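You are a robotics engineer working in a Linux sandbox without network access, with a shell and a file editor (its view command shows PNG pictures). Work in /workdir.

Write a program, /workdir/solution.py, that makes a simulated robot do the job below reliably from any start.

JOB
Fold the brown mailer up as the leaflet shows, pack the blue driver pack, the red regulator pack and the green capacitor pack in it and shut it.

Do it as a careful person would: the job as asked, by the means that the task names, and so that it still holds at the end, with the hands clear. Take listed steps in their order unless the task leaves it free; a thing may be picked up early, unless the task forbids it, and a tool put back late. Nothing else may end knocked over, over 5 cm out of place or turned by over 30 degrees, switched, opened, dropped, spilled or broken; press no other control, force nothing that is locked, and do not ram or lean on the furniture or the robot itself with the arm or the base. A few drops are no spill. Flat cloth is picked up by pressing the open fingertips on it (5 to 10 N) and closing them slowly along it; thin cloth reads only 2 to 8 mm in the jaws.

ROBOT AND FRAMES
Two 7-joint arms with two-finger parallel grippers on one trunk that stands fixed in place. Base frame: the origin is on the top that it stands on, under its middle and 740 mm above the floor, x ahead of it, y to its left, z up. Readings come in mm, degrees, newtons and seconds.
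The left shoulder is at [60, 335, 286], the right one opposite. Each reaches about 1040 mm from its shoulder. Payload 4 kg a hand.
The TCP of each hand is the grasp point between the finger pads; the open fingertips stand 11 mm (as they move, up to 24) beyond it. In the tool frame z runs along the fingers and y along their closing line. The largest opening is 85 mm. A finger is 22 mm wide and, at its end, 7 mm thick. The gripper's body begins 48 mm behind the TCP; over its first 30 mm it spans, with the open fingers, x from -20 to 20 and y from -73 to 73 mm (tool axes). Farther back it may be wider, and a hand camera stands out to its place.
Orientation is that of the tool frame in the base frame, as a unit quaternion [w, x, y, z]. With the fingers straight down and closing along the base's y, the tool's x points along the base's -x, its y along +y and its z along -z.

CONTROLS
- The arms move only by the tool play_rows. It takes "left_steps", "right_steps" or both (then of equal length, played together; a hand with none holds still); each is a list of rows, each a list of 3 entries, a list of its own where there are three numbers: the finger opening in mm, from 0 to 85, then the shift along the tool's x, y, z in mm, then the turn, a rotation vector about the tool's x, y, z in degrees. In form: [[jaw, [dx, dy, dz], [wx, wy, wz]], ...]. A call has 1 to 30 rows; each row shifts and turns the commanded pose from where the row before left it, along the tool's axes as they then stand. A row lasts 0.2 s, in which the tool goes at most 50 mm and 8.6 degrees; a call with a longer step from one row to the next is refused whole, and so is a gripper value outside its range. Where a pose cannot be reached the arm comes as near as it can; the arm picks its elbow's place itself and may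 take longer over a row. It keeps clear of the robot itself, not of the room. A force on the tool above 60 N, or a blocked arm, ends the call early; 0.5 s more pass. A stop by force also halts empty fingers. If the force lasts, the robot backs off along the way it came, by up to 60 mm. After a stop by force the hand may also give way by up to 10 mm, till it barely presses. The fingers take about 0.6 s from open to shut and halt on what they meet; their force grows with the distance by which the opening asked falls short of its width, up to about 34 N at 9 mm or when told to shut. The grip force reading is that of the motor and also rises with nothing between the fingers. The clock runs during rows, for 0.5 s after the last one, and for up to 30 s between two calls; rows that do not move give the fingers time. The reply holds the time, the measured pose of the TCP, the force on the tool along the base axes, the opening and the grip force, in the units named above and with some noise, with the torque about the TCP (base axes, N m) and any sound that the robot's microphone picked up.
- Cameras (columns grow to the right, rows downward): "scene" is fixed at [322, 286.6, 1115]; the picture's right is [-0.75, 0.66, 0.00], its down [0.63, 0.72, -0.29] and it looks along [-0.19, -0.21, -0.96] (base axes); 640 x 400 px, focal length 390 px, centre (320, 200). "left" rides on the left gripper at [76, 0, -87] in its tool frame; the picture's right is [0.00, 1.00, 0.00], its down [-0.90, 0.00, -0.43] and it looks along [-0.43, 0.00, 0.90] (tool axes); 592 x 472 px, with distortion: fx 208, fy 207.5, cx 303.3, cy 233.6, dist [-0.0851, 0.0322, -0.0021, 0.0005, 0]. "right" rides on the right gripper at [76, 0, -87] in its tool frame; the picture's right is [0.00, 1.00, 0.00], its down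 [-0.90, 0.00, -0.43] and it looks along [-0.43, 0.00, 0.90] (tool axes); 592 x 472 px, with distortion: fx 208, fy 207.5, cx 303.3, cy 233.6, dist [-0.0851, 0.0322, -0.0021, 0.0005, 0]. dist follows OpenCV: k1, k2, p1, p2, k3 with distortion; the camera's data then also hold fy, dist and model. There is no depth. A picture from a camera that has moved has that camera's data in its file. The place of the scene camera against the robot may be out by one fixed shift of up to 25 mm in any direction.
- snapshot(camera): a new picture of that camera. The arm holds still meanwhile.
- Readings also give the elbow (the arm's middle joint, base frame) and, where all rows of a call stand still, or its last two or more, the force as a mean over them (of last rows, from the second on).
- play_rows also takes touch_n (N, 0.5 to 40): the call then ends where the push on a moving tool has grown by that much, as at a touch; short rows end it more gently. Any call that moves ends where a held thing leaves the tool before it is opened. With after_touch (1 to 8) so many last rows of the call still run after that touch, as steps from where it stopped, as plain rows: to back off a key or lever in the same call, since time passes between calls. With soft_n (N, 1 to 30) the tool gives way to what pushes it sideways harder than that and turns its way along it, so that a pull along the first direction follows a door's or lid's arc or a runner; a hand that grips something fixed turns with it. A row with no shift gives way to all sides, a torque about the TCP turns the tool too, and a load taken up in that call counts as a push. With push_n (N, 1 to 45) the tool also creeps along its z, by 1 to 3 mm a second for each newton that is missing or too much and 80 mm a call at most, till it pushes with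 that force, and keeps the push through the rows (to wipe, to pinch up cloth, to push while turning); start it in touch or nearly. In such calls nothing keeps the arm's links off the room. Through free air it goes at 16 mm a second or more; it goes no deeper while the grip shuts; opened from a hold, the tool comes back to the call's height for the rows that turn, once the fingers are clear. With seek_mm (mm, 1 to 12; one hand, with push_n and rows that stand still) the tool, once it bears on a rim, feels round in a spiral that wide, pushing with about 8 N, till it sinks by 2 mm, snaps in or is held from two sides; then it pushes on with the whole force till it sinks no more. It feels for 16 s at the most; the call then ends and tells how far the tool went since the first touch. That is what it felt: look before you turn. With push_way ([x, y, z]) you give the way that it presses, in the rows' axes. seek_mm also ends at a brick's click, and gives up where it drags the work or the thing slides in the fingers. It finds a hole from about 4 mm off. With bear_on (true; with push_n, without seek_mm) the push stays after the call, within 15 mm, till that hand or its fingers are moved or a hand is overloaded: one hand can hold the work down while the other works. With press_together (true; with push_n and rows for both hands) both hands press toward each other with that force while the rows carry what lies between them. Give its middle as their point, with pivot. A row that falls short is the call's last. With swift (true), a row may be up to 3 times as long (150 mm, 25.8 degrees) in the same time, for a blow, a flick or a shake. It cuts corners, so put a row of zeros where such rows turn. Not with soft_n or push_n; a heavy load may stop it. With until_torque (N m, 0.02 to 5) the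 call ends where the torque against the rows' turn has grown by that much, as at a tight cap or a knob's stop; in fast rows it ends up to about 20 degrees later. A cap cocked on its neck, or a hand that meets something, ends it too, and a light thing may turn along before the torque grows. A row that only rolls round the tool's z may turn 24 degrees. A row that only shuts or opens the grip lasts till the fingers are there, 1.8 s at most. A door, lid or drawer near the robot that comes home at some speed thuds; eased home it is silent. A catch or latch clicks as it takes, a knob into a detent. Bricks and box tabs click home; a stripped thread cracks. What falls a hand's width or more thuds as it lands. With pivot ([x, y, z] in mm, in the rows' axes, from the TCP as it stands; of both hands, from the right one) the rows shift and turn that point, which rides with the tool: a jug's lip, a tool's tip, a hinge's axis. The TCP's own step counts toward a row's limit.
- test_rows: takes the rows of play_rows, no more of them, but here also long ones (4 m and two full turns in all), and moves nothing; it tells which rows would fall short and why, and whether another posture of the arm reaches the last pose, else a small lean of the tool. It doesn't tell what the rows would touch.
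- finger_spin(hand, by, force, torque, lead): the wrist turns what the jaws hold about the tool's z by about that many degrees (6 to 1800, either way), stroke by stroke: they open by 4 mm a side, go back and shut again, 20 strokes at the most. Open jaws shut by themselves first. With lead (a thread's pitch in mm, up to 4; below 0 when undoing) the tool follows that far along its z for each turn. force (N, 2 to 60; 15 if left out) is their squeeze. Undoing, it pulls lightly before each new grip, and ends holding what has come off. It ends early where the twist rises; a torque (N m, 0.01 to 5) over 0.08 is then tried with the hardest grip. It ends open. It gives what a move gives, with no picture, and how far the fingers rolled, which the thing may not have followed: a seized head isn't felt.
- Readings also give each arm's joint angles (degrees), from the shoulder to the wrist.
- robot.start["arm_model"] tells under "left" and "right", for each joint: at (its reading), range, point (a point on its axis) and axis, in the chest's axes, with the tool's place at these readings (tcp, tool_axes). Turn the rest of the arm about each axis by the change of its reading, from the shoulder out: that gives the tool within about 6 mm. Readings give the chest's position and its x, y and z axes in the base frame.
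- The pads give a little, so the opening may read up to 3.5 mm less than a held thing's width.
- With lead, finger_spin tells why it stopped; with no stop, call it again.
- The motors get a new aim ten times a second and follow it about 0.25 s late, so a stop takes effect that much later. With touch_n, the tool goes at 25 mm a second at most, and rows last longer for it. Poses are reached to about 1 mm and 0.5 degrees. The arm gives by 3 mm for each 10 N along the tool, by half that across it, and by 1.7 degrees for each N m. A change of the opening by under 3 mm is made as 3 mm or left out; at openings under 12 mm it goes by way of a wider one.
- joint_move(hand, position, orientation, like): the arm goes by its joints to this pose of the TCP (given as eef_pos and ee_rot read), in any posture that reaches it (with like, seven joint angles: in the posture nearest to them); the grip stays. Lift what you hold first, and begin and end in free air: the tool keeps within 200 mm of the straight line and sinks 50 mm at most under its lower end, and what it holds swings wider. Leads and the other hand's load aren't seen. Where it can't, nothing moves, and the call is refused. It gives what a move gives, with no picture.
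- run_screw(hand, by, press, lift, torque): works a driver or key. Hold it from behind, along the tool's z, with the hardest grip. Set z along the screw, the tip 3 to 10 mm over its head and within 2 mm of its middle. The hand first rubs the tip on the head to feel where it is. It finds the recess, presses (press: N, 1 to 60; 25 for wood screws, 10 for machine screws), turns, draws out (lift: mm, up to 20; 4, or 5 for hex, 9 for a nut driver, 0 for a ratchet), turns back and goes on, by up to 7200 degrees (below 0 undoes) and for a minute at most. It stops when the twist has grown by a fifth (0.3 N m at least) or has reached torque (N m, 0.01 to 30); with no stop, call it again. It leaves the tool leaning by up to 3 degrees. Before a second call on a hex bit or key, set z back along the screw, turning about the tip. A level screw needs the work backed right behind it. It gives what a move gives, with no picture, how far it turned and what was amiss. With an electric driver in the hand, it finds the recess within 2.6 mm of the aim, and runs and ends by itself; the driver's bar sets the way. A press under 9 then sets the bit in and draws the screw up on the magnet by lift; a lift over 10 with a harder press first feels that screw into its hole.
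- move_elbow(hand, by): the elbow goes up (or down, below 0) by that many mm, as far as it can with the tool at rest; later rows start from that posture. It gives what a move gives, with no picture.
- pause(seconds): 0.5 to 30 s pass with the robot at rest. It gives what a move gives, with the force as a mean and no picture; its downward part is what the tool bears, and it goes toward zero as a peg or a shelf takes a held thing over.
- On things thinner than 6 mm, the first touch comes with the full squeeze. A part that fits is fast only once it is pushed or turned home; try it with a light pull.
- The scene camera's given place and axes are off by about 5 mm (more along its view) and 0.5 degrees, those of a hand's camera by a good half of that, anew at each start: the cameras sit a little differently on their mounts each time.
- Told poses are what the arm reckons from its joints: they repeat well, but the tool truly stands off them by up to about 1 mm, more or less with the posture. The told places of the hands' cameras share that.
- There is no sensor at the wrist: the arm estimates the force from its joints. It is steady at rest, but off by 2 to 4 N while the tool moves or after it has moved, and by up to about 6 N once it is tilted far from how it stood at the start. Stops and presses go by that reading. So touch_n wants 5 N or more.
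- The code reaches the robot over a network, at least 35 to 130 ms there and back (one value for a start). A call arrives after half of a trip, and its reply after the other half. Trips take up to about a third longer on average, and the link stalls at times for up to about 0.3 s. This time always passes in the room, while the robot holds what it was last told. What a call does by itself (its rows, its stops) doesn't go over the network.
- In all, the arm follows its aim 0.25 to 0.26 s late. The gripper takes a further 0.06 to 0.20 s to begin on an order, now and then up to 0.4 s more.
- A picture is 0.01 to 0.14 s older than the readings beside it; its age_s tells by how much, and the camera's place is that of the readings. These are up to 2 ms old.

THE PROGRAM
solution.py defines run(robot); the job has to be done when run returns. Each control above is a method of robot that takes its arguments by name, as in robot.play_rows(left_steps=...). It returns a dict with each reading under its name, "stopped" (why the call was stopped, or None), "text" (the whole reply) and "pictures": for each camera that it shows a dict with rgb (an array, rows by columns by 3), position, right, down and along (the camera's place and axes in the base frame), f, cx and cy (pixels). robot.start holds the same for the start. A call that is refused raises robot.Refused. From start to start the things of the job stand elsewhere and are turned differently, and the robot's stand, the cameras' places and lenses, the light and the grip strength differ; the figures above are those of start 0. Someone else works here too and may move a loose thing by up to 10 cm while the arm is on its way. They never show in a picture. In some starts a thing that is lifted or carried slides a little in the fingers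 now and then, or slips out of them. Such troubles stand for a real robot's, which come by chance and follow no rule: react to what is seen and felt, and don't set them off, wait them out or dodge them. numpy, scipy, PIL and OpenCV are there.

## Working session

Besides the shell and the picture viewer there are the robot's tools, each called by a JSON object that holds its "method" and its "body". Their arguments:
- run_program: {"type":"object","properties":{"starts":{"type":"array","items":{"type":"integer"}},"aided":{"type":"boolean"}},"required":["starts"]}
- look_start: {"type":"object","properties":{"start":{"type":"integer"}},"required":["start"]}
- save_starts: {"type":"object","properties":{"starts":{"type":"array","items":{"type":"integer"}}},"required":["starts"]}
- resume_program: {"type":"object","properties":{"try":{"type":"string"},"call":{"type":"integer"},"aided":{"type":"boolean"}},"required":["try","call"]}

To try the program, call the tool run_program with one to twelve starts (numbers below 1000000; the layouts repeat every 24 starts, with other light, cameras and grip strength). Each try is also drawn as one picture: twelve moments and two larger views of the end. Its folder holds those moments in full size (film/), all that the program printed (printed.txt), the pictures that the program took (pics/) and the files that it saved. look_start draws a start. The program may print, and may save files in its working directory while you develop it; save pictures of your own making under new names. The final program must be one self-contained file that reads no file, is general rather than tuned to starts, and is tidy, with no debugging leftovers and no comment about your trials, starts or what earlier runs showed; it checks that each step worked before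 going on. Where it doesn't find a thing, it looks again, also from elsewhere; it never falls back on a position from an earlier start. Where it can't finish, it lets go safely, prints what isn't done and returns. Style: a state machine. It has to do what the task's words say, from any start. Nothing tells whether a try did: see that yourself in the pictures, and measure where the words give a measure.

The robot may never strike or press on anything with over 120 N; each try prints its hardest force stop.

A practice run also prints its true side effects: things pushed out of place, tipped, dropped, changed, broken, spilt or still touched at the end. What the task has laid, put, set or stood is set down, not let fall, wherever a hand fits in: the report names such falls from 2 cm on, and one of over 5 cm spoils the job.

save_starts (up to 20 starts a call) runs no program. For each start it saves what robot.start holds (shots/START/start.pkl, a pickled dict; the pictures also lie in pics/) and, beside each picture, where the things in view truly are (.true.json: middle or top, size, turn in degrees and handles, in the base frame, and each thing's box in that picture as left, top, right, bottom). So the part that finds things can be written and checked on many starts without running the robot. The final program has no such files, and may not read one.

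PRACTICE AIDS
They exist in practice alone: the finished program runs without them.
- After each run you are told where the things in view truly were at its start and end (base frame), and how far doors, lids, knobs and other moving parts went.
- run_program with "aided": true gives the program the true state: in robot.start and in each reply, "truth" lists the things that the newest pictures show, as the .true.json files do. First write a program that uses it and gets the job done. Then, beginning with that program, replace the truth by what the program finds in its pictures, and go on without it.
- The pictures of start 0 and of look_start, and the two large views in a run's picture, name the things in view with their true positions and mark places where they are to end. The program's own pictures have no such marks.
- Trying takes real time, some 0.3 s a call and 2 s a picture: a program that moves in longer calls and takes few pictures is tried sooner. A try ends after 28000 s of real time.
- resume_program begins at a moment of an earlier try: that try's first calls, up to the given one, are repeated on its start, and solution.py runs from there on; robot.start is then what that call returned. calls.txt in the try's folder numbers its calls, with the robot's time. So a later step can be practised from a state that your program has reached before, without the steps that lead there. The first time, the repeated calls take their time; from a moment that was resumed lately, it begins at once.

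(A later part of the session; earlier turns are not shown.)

{"method": "run_program", "body": {"starts": [178,179,180,181,182,183,184,185], "aided": true}}

```text
start 178: the program ran to its end; ended at 1108 s after 469 calls; force stops 0; side effects: none; picture: runs/063_start178/film.png
truly, at the start (base frame, mm): brown mailer middle [180.0, 61.0, 2.0], turned 97.0 degrees; blue driver pack middle [188.0, -295.0, 11.0], turned -60.0 degrees; brown mailer inside top [176.0, 60.0, 3.0], turned 97.0 degrees; red regulator pack middle [260.0, 390.0, 11.0], turned -81.0 degrees; green capacitor pack middle [70.0, -165.0, 11.0], turned 145.0 degrees; brown mailer left front ear middle [286.0, -48.0, 2.0], turned to -0.0 degrees (shut 90.0, open 0.0); brown mailer left inner wall middle [206.0, -143.0, 2.0], turned to 0.0 degrees (shut 90.0, open 0.0); brown mailer left wall top middle [201.0, -107.0, 2.0], turned to 0.0 degrees (shut 90.0, open 0.0); brown mailer left outer wall middle [197.0, -70.0, 2.0], turned to -0.0 degrees (shut 90.0, open 0.0); brown mailer right front ear middle [255.0, 193.0, 2.0], turned to -0.0 degrees (shut 90.0, open 0.0); brown mailer front wall middle [271.0, 73.0, 2.0], turned to 0.0 degrees (shut 90.0, open 0.0)
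truly, at the end (base frame, mm): brown mailer right wall top middle [281.0, 43.0, 69.0], turned to 86.8 degrees (shut 90.0, open 0.0); brown mailer left wall top middle [310.0, -145.0, 69.0], turned to 88.1 degrees (shut 90.0, open 0.0); brown mailer lid middle [295.0, -51.0, 66.0], turned to 91.1 degrees (shut 90.0, open 0.0); brown mailer right lid wing middle [281.0, 35.0, 41.0], turned to 89.1 degrees (shut 90.0, open 0.0); brown mailer left lid wing middle [308.0, -137.0, 41.0], turned to 90.9 degrees (shut 90.0, open 0.0); brown mailer right outer wall middle [280.0, 46.0, 35.0], turned to 89.6 degrees (shut 90.0, open 0.0); brown mailer right inner wall middle [282.0, 39.0, 36.0], turned to 92.6 degrees (shut 90.0, open 0.0); brown mailer left inner wall middle [309.0, -142.0, 36.0], turned to 91.3 degrees (shut 90.0, open 0.0); brown mailer left outer wall middle [311.0, -149.0, 35.0], turned to 89.6 degrees (shut 90.0, open 0.0); brown mailer back wall middle [238.0, -60.0, 35.0], turned to 91.1 degrees (shut 90.0, open 0.0); brown mailer tuck flap middle [351.0, -43.0, 34.0], turned to 88.5 degrees (shut 90.0, open 0.0); brown mailer front wall middle [354.0, -42.0, 35.0], turned to 89.3 degrees (shut 90.0, open 0.0)
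truly, parts that move: brown mailer left front ear turns from 90 (shut) to 0 (open) degrees: -0 at the start, -53 to 154.8 on the way, 89.5 at the end; brown mailer left inner wall turns from 90 (shut) to 0 (open) degrees: 0 at the start, 0 to 99 on the way, 91.3 at the end; brown mailer left wall top turns from 90 (shut) to 0 (open) degrees: 0 at the start, 0 to 99.5 on the way, 88.1 at the end; brown mailer left outer wall turns from 90 (shut) to 0 (open) degrees: -0 at the start, -0 to 90.3 on the way, 89.6 at the end; brown mailer right front ear turns from 90 (shut) to 0 (open) degrees: -0 at the start, -53 to 158.9 on the way, 89.5 at the end; brown mailer front wall turns from 90 (shut) to 0 (open) degrees: 0 at the start, 0 to 153.4 on the way, 89.3 at the end; brown mailer left back ear turns from 90 (shut) to 0 (open) degrees: 0 at the start, 0 to 149.5 on the way, 89.5 at the end; brown mailer left lid wing turns from 90 (shut) to 0 (open) degrees: 0 at the start, 0 to 154.6 on the way, 90.9 at the end
Trouble with clearing the work place: the green pack is not where it was
Trouble with clearing the work place: the green pack is not where it was
Trouble with clearing the work place: the green pack is not where it was
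Trouble with packing: stopped in row 4 (left hand): the held thing left the tool; the commanded pose is now the measured one
The mailer is folded, packed and shut.

start 179: the program ran to its end; ended at 946 s after 374 calls; force stops 0; side effects: none; picture: runs/063_start179/film.png
truly, at the start (base frame, mm): brown mailer middle [339.0, -232.0, 2.0], turned 74.0 degrees; blue driver pack middle [101.0, -596.0, 11.0], turned -9.0 degrees; brown mailer inside top [335.0, -231.0, 3.0], turned 74.0 degrees; red regulator pack middle [211.0, 110.0, 11.0], turned -47.0 degrees; green capacitor pack middle [168.0, -468.0, 11.0], turned 17.0 degrees; brown mailer right front ear middle [459.0, -139.0, 2.0], turned to -0.0 degrees (shut 90.0, open 0.0); brown mailer right inner wall middle [394.0, -34.0, 2.0], turned to 0.0 degrees (shut 90.0, open 0.0); brown mailer right wall top middle [384.0, -69.0, 2.0], turned to 0.0 degrees (shut 90.0, open 0.0); brown mailer right outer wall middle [374.0, -104.0, 2.0], turned to -0.0 degrees (shut 90.0, open 0.0); brown mailer front wall middle [428.0, -256.0, 2.0], turned to 0.0 degrees (shut 90.0, open 0.0); brown mailer right back ear middle [284.0, -90.0, 2.0], turned to 0.0 degrees (shut 90.0, open 0.0); leaflet middle [-114.0, -475.0, 133.0], turned 93.0 degrees
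truly, at the end (base frame, mm): brown mailer left wall top middle [464.0, 49.0, 69.0], turned to 88.4 degrees (shut 90.0, open 0.0); brown mailer lid middle [370.0, 41.0, 66.0], turned to 91.4 degrees (shut 90.0, open 0.0); brown mailer back wall middle [374.0, -17.0, 35.0], turned to 90.8 degrees (shut 90.0, open 0.0); brown mailer right wall top middle [275.0, 34.0, 69.0], turned to 90.3 degrees (shut 90.0, open 0.0); brown mailer front wall middle [365.0, 100.0, 35.0], turned to 89.4 degrees (shut 90.0, open 0.0); brown mailer tuck flap middle [365.0, 97.0, 34.0], turned to 88.2 degrees (shut 90.0, open 0.0); brown mailer left inner wall middle [461.0, 48.0, 36.0], turned to 90.9 degrees (shut 90.0, open 0.0); brown mailer left outer wall middle [468.0, 49.0, 35.0], turned to 89.6 degrees (shut 90.0, open 0.0); brown mailer right inner wall middle [278.0, 34.0, 36.0], turned to 89.1 degrees (shut 90.0, open 0.0); brown mailer right outer wall middle [271.0, 34.0, 35.0], turned to 89.6 degrees (shut 90.0, open 0.0); card divider middle [286.0, 400.0, 48.0], turned 90.0 degrees; card divider middle [242.0, 400.0, 48.0], turned 90.0 degrees; card divider middle [198.0, 400.0, 48.0], turned 90.0 degrees
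truly, parts that move: brown mailer right front ear turns from 90 (shut) to 0 (open) degrees: -0 at the start, -56.5 to 157.2 on the way, 89.5 at the end; brown mailer right inner wall turns from 90 (shut) to 0 (open) degrees: 0 at the start, 0 to 98.8 on the way, 89.1 at the end; brown mailer right wall top turns from 90 (shut) to 0 (open) degrees: 0 at the start, 0 to 99.5 on the way, 90.3 at the end; brown mailer right outer wall turns from 90 (shut) to 0 (open) degrees: -0 at the start, -0 to 90.3 on the way, 89.6 at the end; brown mailer front wall turns from 90 (shut) to 0 (open) degrees: 0 at the start, 0 to 154.5 on the way, 89.4 at the end; brown mailer right back ear turns from 90 (shut) to 0 (open) degrees: 0 at the start, 0 to 147.4 on the way, 89.5 at the end; brown mailer left front ear turns from 90 (shut) to 0 (open) degrees: -0 at the start, -56.5 to 157.6 on the way, 89.5 at the end; brown mailer left wall top turns from 90 (shut) to 0 (open) degrees: 0 at the start, 0 to 99.2 on the way, 88.4 at the end
The mailer is folded, packed and shut.

start 180: the program ran to its end; ended at 915 s after 379 calls; force stops 0; side effects: none; picture: runs/063_start180/film.png
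truly, at the start (base frame, mm): brown mailer middle [240.0, 62.0, 2.0], turned 73.0 degrees; blue driver pack middle [211.0, -263.0, 11.0], turned -22.0 degrees; brown mailer inside top [237.0, 63.0, 3.0], turned 73.0 degrees; red regulator pack middle [204.0, 362.0, 11.0], turned -163.0 degrees; green capacitor pack middle [71.0, -169.0, 11.0], turned 85.0 degrees; brown mailer right front ear middle [364.0, 151.0, 2.0], turned to -0.0 degrees (shut 90.0, open 0.0); brown mailer right wall top middle [291.0, 223.0, 2.0], turned to 0.0 degrees (shut 90.0, open 0.0); brown mailer right inner wall middle [301.0, 258.0, 2.0], turned to 0.0 degrees (shut 90.0, open 0.0); brown mailer right outer wall middle [280.0, 188.0, 2.0], turned to -0.0 degrees (shut 90.0, open 0.0); brown mailer front wall middle [329.0, 34.0, 2.0], turned to 0.0 degrees (shut 90.0, open 0.0); brown mailer right back ear middle [189.0, 205.0, 2.0], turned to 0.0 degrees (shut 90.0, open 0.0); brown mailer left front ear middle [292.0, -81.0, 2.0], turned to -0.0 degrees (shut 90.0, open 0.0); brown mailer back wall middle [152.0, 89.0, 2.0], turned to -0.0 degrees (shut 90.0, open 0.0); brown mailer left wall top middle [190.0, -99.0, 2.0], turned to 0.0 degrees (shut 90.0, open 0.0); brown mailer left inner wall middle [180.0, -134.0, 2.0], turned to 0.0 degrees (shut 90.0, open 0.0); brown mailer left outer wall middle [201.0, -64.0, 2.0], turned to -0.0 degrees (shut 90.0, open 0.0)
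truly, at the end (base frame, mm): brown mailer right wall top middle [340.0, 90.0, 69.0], turned to 87.1 degrees (shut 90.0, open 0.0); brown mailer left wall top middle [371.0, -98.0, 69.0], turned to 82.6 degrees (shut 90.0, open 0.0); brown mailer lid middle [355.0, -4.0, 66.0], turned to 91.2 degrees (shut 90.0, open 0.0); brown mailer right lid wing middle [340.0, 82.0, 41.0], turned to 89.1 degrees (shut 90.0, open 0.0); brown mailer left lid wing middle [369.0, -91.0, 41.0], turned to 89.1 degrees (shut 90.0, open 0.0); brown mailer right outer wall middle [339.0, 93.0, 35.0], turned to 89.6 degrees (shut 90.0, open 0.0); brown mailer right inner wall middle [341.0, 86.0, 36.0], turned to 92.3 degrees (shut 90.0, open 0.0); brown mailer left inner wall middle [370.0, -94.0, 36.0], turned to 96.7 degrees (shut 90.0, open 0.0); brown mailer left outer wall middle [372.0, -101.0, 35.0], turned to 89.6 degrees (shut 90.0, open 0.0); brown mailer back wall middle [298.0, -14.0, 35.0], turned to 91.1 degrees (shut 90.0, open 0.0); brown mailer front wall middle [414.0, 6.0, 35.0], turned to 89.2 degrees (shut 90.0, open 0.0); brown mailer tuck flap middle [411.0, 5.0, 34.0], turned to 88.5 degrees (shut 90.0, open 0.0)
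truly, parts that move: brown mailer right front ear turns from 90 (shut) to 0 (open) degrees: -0 at the start, -44.8 to 152.9 on the way, 89.5 at the end; brown mailer right wall top turns from 90 (shut) to 0 (open) degrees: 0 at the start, 0 to 99.2 on the way, 87.1 at the end; brown mailer right inner wall turns from 90 (shut) to 0 (open) degrees: 0 at the start, 0 to 98.4 on the way, 92.3 at the end; brown mailer right outer wall turns from 90 (shut) to 0 (open) degrees: -0 at the start, -0 to 90.4 on the way, 89.6 at the end; brown mailer front wall turns from 90 (shut) to 0 (open) degrees: 0 at the start, 0 to 151.2 on the way, 89.2 at the end; brown mailer right back ear turns from 90 (shut) to 0 (open) degrees: 0 at the start, 0 to 150 on the way, 89.5 at the end; brown mailer left front ear turns from 90 (shut) to 0 (open) degrees: -0 at the start, -44.8 to 159.8 on the way, 89.5 at the end; brown mailer back wall turns from 90 (shut) to 0 (open) degrees: -0 at the start, -0 to 132.5 on the way, 91.1 at the end
The mailer is folded, packed and shut.

start 181: the program ran to its end; ended at 947 s after 399 calls; force stops 0; side effects: none; picture: runs/063_start181/film.png
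truly, at the start (base frame, mm): brown mailer middle [209.0, 102.0, 2.0], turned 82.0 degrees; blue driver pack middle [290.0, -188.0, 11.0], turned 175.0 degrees; brown mailer inside top [205.0, 103.0, 3.0], turned 82.0 degrees; red regulator pack middle [199.0, 391.0, 11.0], turned -12.0 degrees; green capacitor pack middle [117.0, -184.0, 11.0], turned -64.0 degrees; brown mailer left front ear middle [282.0, -31.0, 2.0], turned to -0.0 degrees (shut 90.0, open 0.0); brown mailer right inner wall middle [238.0, 306.0, 2.0], turned to 0.0 degrees (shut 90.0, open 0.0); brown mailer right front ear middle [316.0, 209.0, 2.0], turned to -0.0 degrees (shut 90.0, open 0.0); brown mailer right wall top middle [233.0, 270.0, 2.0], turned to 0.0 degrees (shut 90.0, open 0.0); brown mailer front wall middle [300.0, 89.0, 2.0], turned to 0.0 degrees (shut 90.0, open 0.0); brown mailer right outer wall middle [228.0, 233.0, 2.0], turned to -0.0 degrees (shut 90.0, open 0.0); brown mailer left outer wall middle [190.0, -28.0, 2.0], turned to -0.0 degrees (shut 90.0, open 0.0); brown mailer left wall top middle [185.0, -65.0, 2.0], turned to 0.0 degrees (shut 90.0, open 0.0); brown mailer left inner wall middle [179.0, -101.0, 2.0], turned to 0.0 degrees (shut 90.0, open 0.0); card divider middle [236.0, 650.0, 48.0], turned 90.0 degrees; brown mailer right back ear middle [136.0, 236.0, 2.0], turned to 0.0 degrees (shut 90.0, open 0.0)
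truly, at the end (base frame, mm): brown mailer right wall top middle [325.0, 69.0, 69.0], turned to 88.3 degrees (shut 90.0, open 0.0); brown mailer left wall top middle [346.0, -120.0, 69.0], turned to 84.0 degrees (shut 90.0, open 0.0); brown mailer lid middle [335.0, -26.0, 66.0], turned to 91.3 degrees (shut 90.0, open 0.0); brown mailer right lid wing middle [324.0, 61.0, 41.0], turned to 89.8 degrees (shut 90.0, open 0.0); brown mailer left lid wing middle [344.0, -112.0, 41.0], turned to 89.8 degrees (shut 90.0, open 0.0); brown mailer right outer wall middle [324.0, 72.0, 35.0], turned to 89.6 degrees (shut 90.0, open 0.0); brown mailer right inner wall middle [325.0, 65.0, 36.0], turned to 91.1 degrees (shut 90.0, open 0.0); brown mailer left inner wall middle [345.0, -117.0, 36.0], turned to 95.4 degrees (shut 90.0, open 0.0); brown mailer left outer wall middle [346.0, -124.0, 35.0], turned to 89.6 degrees (shut 90.0, open 0.0); brown mailer back wall middle [277.0, -32.0, 35.0], turned to 90.9 degrees (shut 90.0, open 0.0); brown mailer front wall middle [394.0, -19.0, 35.0], turned to 89.5 degrees (shut 90.0, open 0.0); brown mailer tuck flap middle [391.0, -19.0, 34.0], turned to 88.3 degrees (shut 90.0, open 0.0)
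truly, parts that move: brown mailer left front ear turns from 90 (shut) to 0 (open) degrees: -0 at the start, -53.9 to 146.4 on the way, 89.5 at the end; brown mailer right inner wall turns from 90 (shut) to 0 (open) degrees: 0 at the start, 0 to 97.3 on the way, 91.1 at the end; brown mailer right front ear turns from 90 (shut) to 0 (open) degrees: -0 at the start, -53.9 to 154.8 on the way, 89.5 at the end; brown mailer right wall top turns from 90 (shut) to 0 (open) degrees: 0 at the start, 0 to 99.6 on the way, 88.3 at the end; brown mailer front wall turns from 90 (shut) to 0 (open) degrees: 0 at the start, 0 to 153.7 on the way, 89.5 at the end; brown mailer right outer wall turns from 90 (shut) to 0 (open) degrees: -0 at the start, -0.1 to 90.4 on the way, 89.6 at the end; brown mailer left outer wall turns from 90 (shut) to 0 (open) degrees: -0 at the start, -0 to 90.3 on the way, 89.6 at the end; brown mailer left wall top turns from 90 (shut) to 0 (open) degrees: 0 at the start, 0 to 99.2 on the way, 84 at the end
The mailer is folded, packed and shut.

start 182: the program ran to its end; ended at 936 s after 386 calls; force stops 0; side effects: none; picture: runs/063_start182/film.png
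truly, at the start (base frame, mm): brown mailer middle [224.0, -24.0, 2.0], turned 94.0 degrees; blue driver pack middle [238.0, -349.0, 11.0], turned -61.0 degrees; brown mailer inside top [220.0, -24.0, 3.0], turned 94.0 degrees; red regulator pack middle [60.0, 197.0, 11.0], turned -151.0 degrees; green capacitor pack middle [27.0, -234.0, 11.0], turned 12.0 degrees; brown mailer front wall middle [316.0, -17.0, 2.0], turned to 0.0 degrees (shut 90.0, open 0.0); brown mailer right front ear middle [306.0, 104.0, 2.0], turned to -0.0 degrees (shut 90.0, open 0.0); brown mailer left front ear middle [324.0, -138.0, 2.0], turned to -0.0 degrees (shut 90.0, open 0.0); brown mailer right outer wall middle [214.0, 108.0, 2.0], turned to -0.0 degrees (shut 90.0, open 0.0); brown mailer left outer wall middle [233.0, -155.0, 2.0], turned to -0.0 degrees (shut 90.0, open 0.0); brown mailer right wall top middle [212.0, 145.0, 2.0], turned to 0.0 degrees (shut 90.0, open 0.0); brown mailer left wall top middle [236.0, -192.0, 2.0], turned to 0.0 degrees (shut 90.0, open 0.0); brown mailer back wall middle [131.0, -30.0, 2.0], turned to -0.0 degrees (shut 90.0, open 0.0); brown mailer right inner wall middle [209.0, 181.0, 2.0], turned to 0.0 degrees (shut 90.0, open 0.0); brown mailer left inner wall middle [239.0, -228.0, 2.0], turned to 0.0 degrees (shut 90.0, open 0.0); brown mailer right back ear middle [124.0, 91.0, 2.0], turned to 0.0 degrees (shut 90.0, open 0.0)
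truly, at the end (base frame, mm): brown mailer left wall top middle [333.0, -60.0, 69.0], turned to 86.8 degrees (shut 90.0, open 0.0); brown mailer right wall top middle [367.0, 127.0, 69.0], turned to 85.1 degrees (shut 90.0, open 0.0); brown mailer lid middle [350.0, 34.0, 66.0], turned to 91.4 degrees (shut 90.0, open 0.0); brown mailer left lid wing middle [333.0, -52.0, 41.0], turned to 90.1 degrees (shut 90.0, open 0.0); brown mailer right lid wing middle [365.0, 120.0, 41.0], turned to 89.2 degrees (shut 90.0, open 0.0); brown mailer left outer wall middle [332.0, -63.0, 35.0], turned to 89.6 degrees (shut 90.0, open 0.0); brown mailer left inner wall middle [334.0, -56.0, 36.0], turned to 92.6 degrees (shut 90.0, open 0.0); brown mailer right inner wall middle [367.0, 124.0, 36.0], turned to 94.2 degrees (shut 90.0, open 0.0); brown mailer right outer wall middle [368.0, 131.0, 35.0], turned to 89.6 degrees (shut 90.0, open 0.0); brown mailer back wall middle [293.0, 44.0, 35.0], turned to 90.9 degrees (shut 90.0, open 0.0); brown mailer front wall middle [409.0, 23.0, 35.0], turned to 89.5 degrees (shut 90.0, open 0.0); brown mailer tuck flap middle [406.0, 24.0, 34.0], turned to 88.2 degrees (shut 90.0, open 0.0)
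truly, parts that move: brown mailer front wall turns from 90 (shut) to 0 (open) degrees: 0 at the start, 0 to 152.9 on the way, 89.5 at the end; brown mailer right front ear turns from 90 (shut) to 0 (open) degrees: -0 at the start, -51 to 154.7 on the way, 89.5 at the end; brown mailer left front ear turns from 90 (shut) to 0 (open) degrees: -0 at the start, -51 to 154.3 on the way, 89.5 at the end; brown mailer right outer wall turns from 90 (shut) to 0 (open) degrees: -0 at the start, -0 to 90.3 on the way, 89.6 at the end; brown mailer left outer wall turns from 90 (shut) to 0 (open) degrees: -0 at the start, -0.1 to 90.4 on the way, 89.6 at the end; brown mailer right wall top turns from 90 (shut) to 0 (open) degrees: 0 at the start, 0 to 99.6 on the way, 85.1 at the end; brown mailer left wall top turns from 90 (shut) to 0 (open) degrees: 0 at the start, 0 to 99.4 on the way, 86.8 at the end; brown mailer back wall turns from 90 (shut) to 0 (open) degrees: -0 at the start, -0 to 132.3 on the way, 90.9 at the end
The mailer is folded, packed and shut.

start 183: the program ran to its end; ended at 929 s after 385 calls; force stops 0; side effects: none; picture: runs/063_start183/film.png
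truly, at the start (base frame, mm): brown mailer middle [326.0, -115.0, 2.0], turned 73.0 degrees; blue driver pack middle [369.0, -366.0, 11.0], turned -146.0 degrees; brown mailer inside top [322.0, -114.0, 3.0], turned 73.0 degrees; red regulator pack middle [290.0, 200.0, 11.0], turned 14.0 degrees; green capacitor pack middle [230.0, -424.0, 11.0], turned 29.0 degrees; brown mailer right front ear middle [448.0, -25.0, 2.0], turned to -0.0 degrees (shut 90.0, open 0.0); brown mailer right wall top middle [375.0, 47.0, 2.0], turned to 0.0 degrees (shut 90.0, open 0.0); brown mailer right inner wall middle [385.0, 82.0, 2.0], turned to 0.0 degrees (shut 90.0, open 0.0); brown mailer right outer wall middle [364.0, 12.0, 2.0], turned to -0.0 degrees (shut 90.0, open 0.0); brown mailer front wall middle [414.0, -141.0, 2.0], turned to 0.0 degrees (shut 90.0, open 0.0); brown mailer left inner wall middle [267.0, -311.0, 2.0], turned to 0.0 degrees (shut 90.0, open 0.0); brown mailer left front ear middle [378.0, -257.0, 2.0], turned to -0.0 degrees (shut 90.0, open 0.0); brown mailer left wall top middle [277.0, -276.0, 2.0], turned to 0.0 degrees (shut 90.0, open 0.0); brown mailer left outer wall middle [288.0, -241.0, 2.0], turned to -0.0 degrees (shut 90.0, open 0.0); brown mailer right back ear middle [274.0, 28.0, 2.0], turned to 0.0 degrees (shut 90.0, open 0.0); brown mailer back wall middle [237.0, -88.0, 2.0], turned to -0.0 degrees (shut 90.0, open 0.0)
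truly, at the end (base frame, mm): brown mailer left wall top middle [384.0, -149.0, 69.0], turned to 86.1 degrees (shut 90.0, open 0.0); brown mailer right wall top middle [394.0, 41.0, 69.0], turned to 87.4 degrees (shut 90.0, open 0.0); brown mailer lid middle [389.0, -54.0, 66.0], turned to 91.1 degrees (shut 90.0, open 0.0); brown mailer left lid wing middle [384.0, -142.0, 41.0], turned to 89.1 degrees (shut 90.0, open 0.0); brown mailer right lid wing middle [392.0, 33.0, 41.0], turned to 89.1 degrees (shut 90.0, open 0.0); brown mailer left inner wall middle [385.0, -146.0, 36.0], turned to 93.3 degrees (shut 90.0, open 0.0); brown mailer left outer wall middle [384.0, -153.0, 35.0], turned to 89.6 degrees (shut 90.0, open 0.0); brown mailer right inner wall middle [394.0, 37.0, 36.0], turned to 92.0 degrees (shut 90.0, open 0.0); brown mailer right outer wall middle [394.0, 44.0, 35.0], turned to 89.6 degrees (shut 90.0, open 0.0); brown mailer back wall middle [331.0, -52.0, 35.0], turned to 91.1 degrees (shut 90.0, open 0.0); brown mailer tuck flap middle [445.0, -57.0, 34.0], turned to 88.5 degrees (shut 90.0, open 0.0); brown mailer front wall middle [448.0, -57.0, 35.0], turned to 89.3 degrees (shut 90.0, open 0.0)
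truly, parts that move: brown mailer right front ear turns from 90 (shut) to 0 (open) degrees: -0 at the start, -58.5 to 156.3 on the way, 89.5 at the end; brown mailer right wall top turns from 90 (shut) to 0 (open) degrees: 0 at the start, 0 to 99.6 on the way, 87.4 at the end; brown mailer right inner wall turns from 90 (shut) to 0 (open) degrees: 0 at the start, 0 to 98.7 on the way, 92 at the end; brown mailer right outer wall turns from 90 (shut) to 0 (open) degrees: -0 at the start, -0.1 to 90.4 on the way, 89.6 at the end; brown mailer front wall turns from 90 (shut) to 0 (open) degrees: 0 at the start, 0 to 155.1 on the way, 89.3 at the end; brown mailer left inner wall turns from 90 (shut) to 0 (open) degrees: 0 at the start, 0 to 98.7 on the way, 93.3 at the end; brown mailer left front ear turns from 90 (shut) to 0 (open) degrees: -0 at the start, -58.5 to 155.5 on the way, 89.5 at the end; brown mailer left wall top turns from 90 (shut) to 0 (open) degrees: 0 at the start, 0 to 99.6 on the way, 86.1 at the end
The mailer is folded, packed and shut.

start 184: the program ran to its end; ended at 110 s after 71 calls; force stops 0; side effects: none; picture: runs/063_start184/film.png
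truly, at the start (base frame, mm): brown mailer middle [265.0, 9.0, 2.0], turned 84.0 degrees; blue driver pack middle [219.0, -319.0, 11.0], turned 160.0 degrees; brown mailer inside top [261.0, 9.0, 3.0], turned 84.0 degrees; red regulator pack middle [67.0, 221.0, 11.0], turned 170.0 degrees; green capacitor pack middle [7.0, -230.0, 11.0], turned 42.0 degrees; brown mailer left front ear middle [342.0, -122.0, 2.0], turned to -0.0 degrees (shut 90.0, open 0.0); brown mailer right front ear middle [369.0, 119.0, 2.0], turned to -0.0 degrees (shut 90.0, open 0.0); brown mailer left inner wall middle [242.0, -195.0, 2.0], turned to 0.0 degrees (shut 90.0, open 0.0); brown mailer front wall middle [356.0, -1.0, 2.0], turned to -0.0 degrees (shut 90.0, open 0.0); brown mailer left wall top middle [246.0, -159.0, 2.0], turned to 0.0 degrees (shut 90.0, open 0.0); brown mailer left outer wall middle [250.0, -122.0, 2.0], turned to -0.0 degrees (shut 90.0, open 0.0); brown mailer right outer wall middle [279.0, 140.0, 2.0], turned to -0.0 degrees (shut 90.0, open 0.0); brown mailer right wall top middle [284.0, 177.0, 2.0], turned to 0.0 degrees (shut 90.0, open 0.0); brown mailer right inner wall middle [288.0, 213.0, 2.0], turned to 0.0 degrees (shut 90.0, open 0.0); brown mailer right back ear middle [188.0, 140.0, 2.0], turned to 0.0 degrees (shut 90.0, open 0.0); brown mailer back wall middle [173.0, 19.0, 2.0], turned to -0.0 degrees (shut 90.0, open 0.0)
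truly, at the end (base frame, mm): brown mailer middle [265.0, 9.0, 2.0], turned 84.0 degrees; blue driver pack middle [219.0, -319.0, 11.0], turned 160.0 degrees; brown mailer inside top [261.0, 9.0, 3.0], turned 84.0 degrees; red regulator pack middle [-15.0, 268.0, 11.0], turned 171.0 degrees; green capacitor pack middle [7.0, -230.0, 11.0], turned 42.0 degrees; brown mailer left front ear middle [342.0, -122.0, 2.0], turned to -0.0 degrees (shut 90.0, open 0.0); brown mailer left outer wall middle [250.0, -122.0, 2.0], turned to -0.0 degrees (shut 90.0, open 0.0); brown mailer left wall top middle [246.0, -159.0, 2.0], turned to 0.0 degrees (shut 90.0, open 0.0); brown mailer left inner wall middle [242.0, -195.0, 2.0], turned to 0.0 degrees (shut 90.0, open 0.0); brown mailer right back ear middle [188.0, 140.0, 2.0], turned to 0.0 degrees (shut 90.0, open 0.0); brown mailer right outer wall middle [279.0, 140.0, 2.0], turned to -0.0 degrees (shut 90.0, open 0.0); brown mailer front wall middle [356.0, -1.0, 2.0], turned to -0.0 degrees (shut 90.0, open 0.0); brown mailer right wall top middle [284.0, 177.0, 2.0], turned to 0.0 degrees (shut 90.0, open 0.0); brown mailer right inner wall middle [288.0, 213.0, 2.0], turned to 0.0 degrees (shut 90.0, open 0.0); brown mailer back wall middle [173.0, 19.0, 2.0], turned to -0.0 degrees (shut 90.0, open 0.0); brown mailer right lid wing middle [95.0, 141.0, 2.0], turned to 0.0 degrees (shut 90.0, open 0.0)
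truly, parts that move: brown mailer left front ear turns from 90 (shut) to 0 (open) degrees: -0 at the start, -0 to -0 on the way, -0 at the end; brown mailer right front ear turns from 90 (shut) to 0 (open) degrees: -0 at the start, -0 to -0 on the way, -0 at the end; brown mailer left inner wall turns from 90 (shut) to 0 (open) degrees: 0 at the start, 0 to 0 on the way, 0 at the end; brown mailer front wall turns from 90 (shut) to 0 (open) degrees: -0 at the start, -0 to -0 on the way, -0 at the end; brown mailer left wall top turns from 90 (shut) to 0 (open) degrees: 0 at the start, 0 to 0 on the way, 0 at the end; brown mailer left outer wall turns from 90 (shut) to 0 (open) degrees: -0 at the start, -0 to -0 on the way, -0 at the end; brown mailer right outer wall turns from 90 (shut) to 0 (open) degrees: -0 at the start, -0 to -0 on the way, -0 at the end; brown mailer right wall top turns from 90 (shut) to 0 (open) degrees: 0 at the start, 0 to 0 on the way, 0 at the end
Trouble with clearing the work place: the red pack is not where it was
Trouble with clearing the work place: the red pack cannot be moved
Trouble with clearing the work place: the red pack cannot be moved
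Trouble with clearing the work place: the red pack cannot be moved
Trouble with clearing the work place: the red pack cannot be moved
Trouble with clearing the work place: the red pack cannot be moved
Trouble with clearing the work place: the red pack cannot be moved

start 185: the program ran to its end; ended at 900 s after 381 calls; force stops 0; side effects: none; picture: runs/063_start185/film.png
truly, at the start (base frame, mm): brown mailer middle [248.0, -1.0, 2.0], turned 77.0 degrees; blue driver pack middle [242.0, -440.0, 11.0], turned -122.0 degrees; brown mailer inside top [244.0, 0.0, 3.0], turned 77.0 degrees; red regulator pack middle [369.0, 340.0, 11.0], turned -89.0 degrees; green capacitor pack middle [194.0, -334.0, 11.0], turned -9.0 degrees; brown mailer right front ear middle [365.0, 96.0, 2.0], turned to -0.0 degrees (shut 90.0, open 0.0); brown mailer front wall middle [338.0, -22.0, 2.0], turned to 0.0 degrees (shut 90.0, open 0.0); brown mailer right outer wall middle [278.0, 127.0, 2.0], turned to -0.0 degrees (shut 90.0, open 0.0); brown mailer right wall top middle [287.0, 163.0, 2.0], turned to 0.0 degrees (shut 90.0, open 0.0); brown mailer left front ear middle [309.0, -140.0, 2.0], turned to -0.0 degrees (shut 90.0, open 0.0); brown mailer right inner wall middle [295.0, 199.0, 2.0], turned to 0.0 degrees (shut 90.0, open 0.0); brown mailer left outer wall middle [218.0, -130.0, 2.0], turned to -0.0 degrees (shut 90.0, open 0.0); brown mailer right back ear middle [187.0, 138.0, 2.0], turned to 0.0 degrees (shut 90.0, open 0.0); brown mailer back wall middle [158.0, 20.0, 2.0], turned to -0.0 degrees (shut 90.0, open 0.0); brown mailer left wall top middle [209.0, -165.0, 2.0], turned to 0.0 degrees (shut 90.0, open 0.0); brown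 mailer left inner wall middle [201.0, -201.0, 2.0], turned to 0.0 degrees (shut 90.0, open 0.0)
truly, at the end (base frame, mm): brown mailer right wall top middle [352.0, 56.0, 69.0], turned to 85.8 degrees (shut 90.0, open 0.0); brown mailer left wall top middle [411.0, -125.0, 69.0], turned to 85.9 degrees (shut 90.0, open 0.0); brown mailer lid middle [381.0, -35.0, 66.0], turned to 91.1 degrees (shut 90.0, open 0.0); brown mailer right lid wing middle [353.0, 48.0, 41.0], turned to 89.1 degrees (shut 90.0, open 0.0); brown mailer right inner wall middle [353.0, 52.0, 36.0], turned to 93.5 degrees (shut 90.0, open 0.0); brown mailer right outer wall middle [351.0, 59.0, 35.0], turned to 89.6 degrees (shut 90.0, open 0.0); brown mailer left lid wing middle [408.0, -118.0, 41.0], turned to 89.4 degrees (shut 90.0, open 0.0); brown mailer left inner wall middle [410.0, -122.0, 36.0], turned to 93.4 degrees (shut 90.0, open 0.0); brown mailer left outer wall middle [412.0, -129.0, 35.0], turned to 89.6 degrees (shut 90.0, open 0.0); brown mailer back wall middle [326.0, -53.0, 35.0], turned to 91.1 degrees (shut 90.0, open 0.0); brown mailer front wall middle [438.0, -17.0, 35.0], turned to 89.2 degrees (shut 90.0, open 0.0); brown mailer tuck flap middle [435.0, -17.0, 34.0], turned to 88.5 degrees (shut 90.0, open 0.0)
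truly, parts that move: brown mailer right front ear turns from 90 (shut) to 0 (open) degrees: -0 at the start, -51.8 to 157.1 on the way, 89.5 at the end; brown mailer front wall turns from 90 (shut) to 0 (open) degrees: 0 at the start, 0 to 153.1 on the way, 89.2 at the end; brown mailer right outer wall turns from 90 (shut) to 0 (open) degrees: -0 at the start, -0 to 90.4 on the way, 89.6 at the end; brown mailer right wall top turns from 90 (shut) to 0 (open) degrees: 0 at the start, 0 to 99.6 on the way, 85.8 at the end; brown mailer left front ear turns from 90 (shut) to 0 (open) degrees: -0 at the start, -51.8 to 153.6 on the way, 89.5 at the end; brown mailer right inner wall turns from 90 (shut) to 0 (open) degrees: 0 at the start, 0 to 99.1 on the way, 93.5 at the end; brown mailer left outer wall turns from 90 (shut) to 0 (open) degrees: -0 at the start, -0 to 90.3 on the way, 89.6 at the end; brown mailer right back ear turns from 90 (shut) to 0 (open) degrees: 0 at the start, 0 to 147.2 on the way, 89.5 at the end
Trouble with packing: stopped in row 8 (left hand): the held thing left the tool; the commanded pose is now the measured one
The mailer is folded, packed and shut.
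```

```bash
cd /workdir && cat > dev/sum.sh <<'E'
#!/bin/bash
# usage: sum.sh RUN ; one-glance summary of each start's log
for d in /workdir/runs/$1_*; do echo "--- ${d##*/}"; grep -h "^ *[0-9.]* == " $d/log.txt | awk '{printf "%s ",substr($3,1,5)}'; echo; grep -h "!!\|refused\|   test\|passed its limit\|blocked\|tuck\|Error" $d/log.txt | grep -v "is folded" | sed -E 's/ [LR]\[.*\|//' | cut -c1-130
grep -h "pick" $d/log.txt | awk '{gsub(/[()]/,""); if ($9*$9+$10*$10>36 || $13*$13+$14*$14>16) print}' ; grep -h "  packed" $d/log.txt | awk '{$1="";printf "%s",$0}' | tr -d '.' ; echo; done
E
chmod +x dev/sum.sh; dev/sum.sh 063
```

```text
--- 063_start178
surve make_ recov make_ recov make_ recov make_ make_ make_ front back_ ears ears ears ears recov packs packs packs packs flap wings wings lid end 
!! Trouble with clearing the work place: the green pack is not where it was
!! Trouble with clearing the work place: the green pack is not where it was
!! Trouble with clearing the work place: the green pack is not where it was
!! Trouble with packing: stopped in row 4 (left hand): the held thing left the tool; the commanded pose is now the measured one
1064.8    tuck True B=90 L=61 T=123 o+=90 w+=90 tab[90.3  0.9]
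   pick 67 green right awk 33 w 70.0 -0.8 -1.0 +0.3 > +4.3 +13.1 +45.4 w85.1
   pick 103 green right awk 33 w 70.0 +0.3 -0.1 +0.7 > +4.1 +8.4 +30.1 w85.1
   pick 139 green right awk 33 w 70.0 +0.6 -0.3 +0.9 > +8.0 +5.7 +23.0 w85.1
 red True [-31 9 14] y90 t 0 green True [30 9 14] y90 t 0 blue True [ 0 -8 36] y-0 t 0
--- 063_start179
surve make_ front back_ ears ears ears ears packs packs packs flap wings wings lid end 
915.2    tuck True L=62 T=120
 red True [-32 10 14] y-90 t 0 green True [26 10 14] y-89 t 0 blue True [-2 -7 36] y1 t 0
--- 063_start180
surve make_ front back_ ears ears ears ears packs packs packs packs flap wings wings lid end 
877.9    tuck True L=63 T=118 o+=90 tab[90.3  0.8]
   pick 622 blue left awk 0 w 40.0 -1.0 -1.7 +0.9 > -5.5 +1.8 +1.1 w39.2
 red True [-32 12 14] y90 t 0 green True [27 8 14] y90 t 0 blue True [ 4 -9 36] y0 t 0
--- 063_start181
surve make_ front back_ ears ears ears ears ears packs packs packs flap wings wings lid end 
908.4    tuck True L=66 T=114
 red True [-31 11 14] y-90 t 0 green True [24 11 14] y90 t 0 blue True [ 2 -7 36] y-179 t 0
--- 063_start182
surve make_ make_ front back_ ears ears ears ears packs packs packs flap wings wings lid end 
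901.6    tuck True L=64 T=119 o-=90 tab[-90.3   0.9]
   pick 65 green right awk 93 w 36.0 +12.4 +10.9 -25.3 > +13.1 +12.0 -26.0 w38.9
 red True [-33 10 14] y-89 t 0 green True [24 9 14] y-91 t 0 blue True [-2 -9 36] y-0 t 0
--- 063_start183
surve make_ front back_ ears ears ears ears packs packs packs flap wings wings lid end 
890.6    tuck True B=91 L=63 T=123 w-=89 o+=90 tab[90.3  0.8]
 red True [-33 6 14] y-90 t 0 green True [26 8 14] y-89 t 0 blue True [ 3 -6 36] y-179 t 0
--- 063_start184
surve make_ recov make_ make_ make_ make_ make_ make_ end 
!! Trouble with clearing the work place: the red pack is not where it was
!! Trouble with clearing the work place: the red pack cannot be moved
!! Trouble with clearing the work place: the red pack cannot be moved
!! Trouble with clearing the work place: the red pack cannot be moved
!! Trouble with clearing the work place: the red pack cannot be moved
!! Trouble with clearing the work place: the red pack cannot be moved
!! Trouble with clearing the work place: the red pack cannot be moved
   pick 70 red left awk 71 w 46.0 +82.5 -45.7 -0.7 > +2.5 -2.4 -1.2 w85.1

--- 063_start185
surve make_ front back_ ears ears ears ears recov packs packs packs packs flap wings wings lid end 
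!! Trouble with packing: stopped in row 8 (left hand): the held thing left the tool; the commanded pose is now the measured one
862.7    tuck True L=64 T=121 o+=90 w+=89 tab[90.2  1. ]
 red True [-30 4 14] y-90 t 0 green True [26 9 14] y-90 t 0 blue True [ 2 -10 36] y179 t 0
```

```bash
cd /workdir && grep -v "as much as was asked" runs/063_start178/log.txt | grep -B6 -A9 "left the tool; the commanded pose is now the measured one$" | grep -B6 -A9 "!!.*left the tool" | cut -c1-170; echo; grep -v "as much as was asked" runs/063_start185/log.txt | grep -B6 -A9 "!!.*left the tool" | cut -c1-170; ls runs/063_start178/pic_00[6-9]* runs/063_start178/pic_01[0-9]* runs/063_start184/pic_00[5-9]* | xargs -n1 basename | tr '\n' ' '
```

```text
   >>641 heard: click, click
   inspect 2 views 2s (+0.9 -1.0 -0.0) sup0.97/375 F=89+1 B=89-1 fe+=90+0 be+=90+0 o+=90+0 t+=86+4 i+=93-3
668.5 == ears  |300,11,2 y79 t0| F=89 B=89 L=-18 T=1 fe-=90 be-=90 o-=90 t-=89 i-=90 w-=1 fe+=90 be+=90 o+=90 t+=86 i+=93 tab[90.3  1. ] tab[-90.3   0.7]
   plan 0s: ('way 1 by left', [], [])
   pick 686 red left awk 33 w 46.0 (-1.6 -0.5 +0.5) > (-1.0 +3.7 -0.0) w45.9
   stopped 688: stopped in row 4 (left hand): the held thing left the tool; the commanded pose is now the measured one
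!! Trouble with packing: stopped in row 4 (left hand): the held thing left the tool; the commanded pose is now the measured one
687.8 == recover L[379 118 131] F[-1 -1 1] g0 |300,11,2 y79 t0| 
   inspect 2 views 0s (+1.1 -1.2 -0.0) sup0.96/376 t+=86+4
704.1 == packs  |300,11,2 y79 t0| F=89 B=89 L=-18 T=1 fe-=90 be-=90 o-=90 t-=89 i-=90 w-=1 fe+=90 be+=90 o+=90 t+=86 i+=93 tab[90.3  1. ] tab[-90.3   0.7]
   plan 0s: ('way 2 by left', [], [])
   pick 724 red left awk 33 w 46.0 (+1.1 -0.1 +0.1) > (+1.5 -0.8 +0.8) w45.9
   inspect 2 views 0s (+0.6 +0.7 +0.2) sup0.97/314 t+=86+4 red(-27.5 +424.2 -74.2)
   packed red True [-31.   9.  14.] y90 t 0
747.6 == packs  |301,7,2 y78 t0| F=89 B=89 L=-18 T=1 fe-=90 be-=90 o-=90 t-=89 i-=90 w-=1 fe+=90 be+=90 o+=90 t+=86 i+=93 tab[90.3  1. ] tab[-90.3   0.7]
   plan 0s: ('way 1 by right', [], [])

   inspect 2 views 2s (-0.4 -1.0 -0.4) sup0.96/365 F=89+1 B=90-0 t-=86+4 i-=93-3 fe+=90+0 be+=90+0 o+=90+0 t+=86+4 i+=94-4
498.8 == ears  |356,-32,2 y78 t0| F=89 B=90 L=-20 T=1 fe-=90 be-=90 o-=90 t-=86 i-=93 w-=1 fe+=90 be+=90 o+=90 t+=86 i+=94 tab[90.2  1.1] tab[-90.3   1. ]
   plan 0s: ('way 0 by left', [], [])
   pick 516 red left awk 0 w 46.0 (-0.4 -0.7 +0.0) > (-3.2 +0.5 +0.7) w46.0
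   >>521 heard: thud
   stopped 521: stopped in row 8 (left hand): the held thing left the tool; the commanded pose is now the measured one
!! Trouble with packing: stopped in row 8 (left hand): the held thing left the tool; the commanded pose is now the measured one
521.3 == recover L[218 -20 130] F[0 0 -0] g0 |356,-32,2 y78 t0| 
   inspect 2 views 0s (-0.5 -1.1 -0.4) sup0.96/360 t-=86+4 i-=93-3 t+=86+4 i+=94-4
534.0 == packs  |356,-32,2 y78 t0| F=89 B=90 L=-20 T=1 fe-=90 be-=90 o-=90 t-=86 i-=93 w-=1 fe+=90 be+=90 o+=90 t+=86 i+=94 tab[90.2  1.1] tab[-90.3   1. ]
   plan 0s: ('way 0 by left', [], [])
   pick 550 red left awk 0 w 46.0 (+0.2 -1.8 +0.4) > (-3.2 -0.0 -0.3) w46.0
   inspect 2 views 0s (-0.9 -1.2 -0.3) sup0.97/362 t-=86+4 i-=93-3 t+=86+4 i+=94-4 red(+60.8 +290.0 -55.3)
   packed red True [-30.   4.  14.] y-90 t 0
570.9 == packs  |356,-34,2 y78 t0| F=89 B=90 L=-20 T=1 fe-=90 be-=90 o-=90 t-=86 i-=93 w-=1 fe+=90 be+=90 o+=90 t+=86 i+=94 tab[90.2  1.1] tab[-90.3   1. ]
   plan 0s: ('way 0 by right', [], [])
pic_0062.7_right.pkl pic_0066.7_right.pkl pic_0075.8_left.pkl pic_0075.8_right.pkl pic_0084.7_left.pkl pic_0084.7_right.pkl pic_0098.8_right.pkl pic_0102.6_right.pkl pic_0111.7_left.pkl pic_0111.7_right.pkl pic_0120.6_left.pkl pic_0120.6_right.pkl pic_0134.7_right.pkl pic_0138.8_right.pkl pic_0148.0_left.pkl pic_0148.0_right.pkl pic_0156.9_left.pkl pic_0156.9_right.pkl pic_0171.1_right.pkl pic_0175.2_right.pkl pic_0065.6_left.pkl pic_0069.5_left.pkl pic_0078.4_left.pkl pic_0078.4_right.pkl pic_0088.7_left.pkl pic_0088.7_right.pkl pic_0099.7_left.pkl pic_0099.7_right.pkl 
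```

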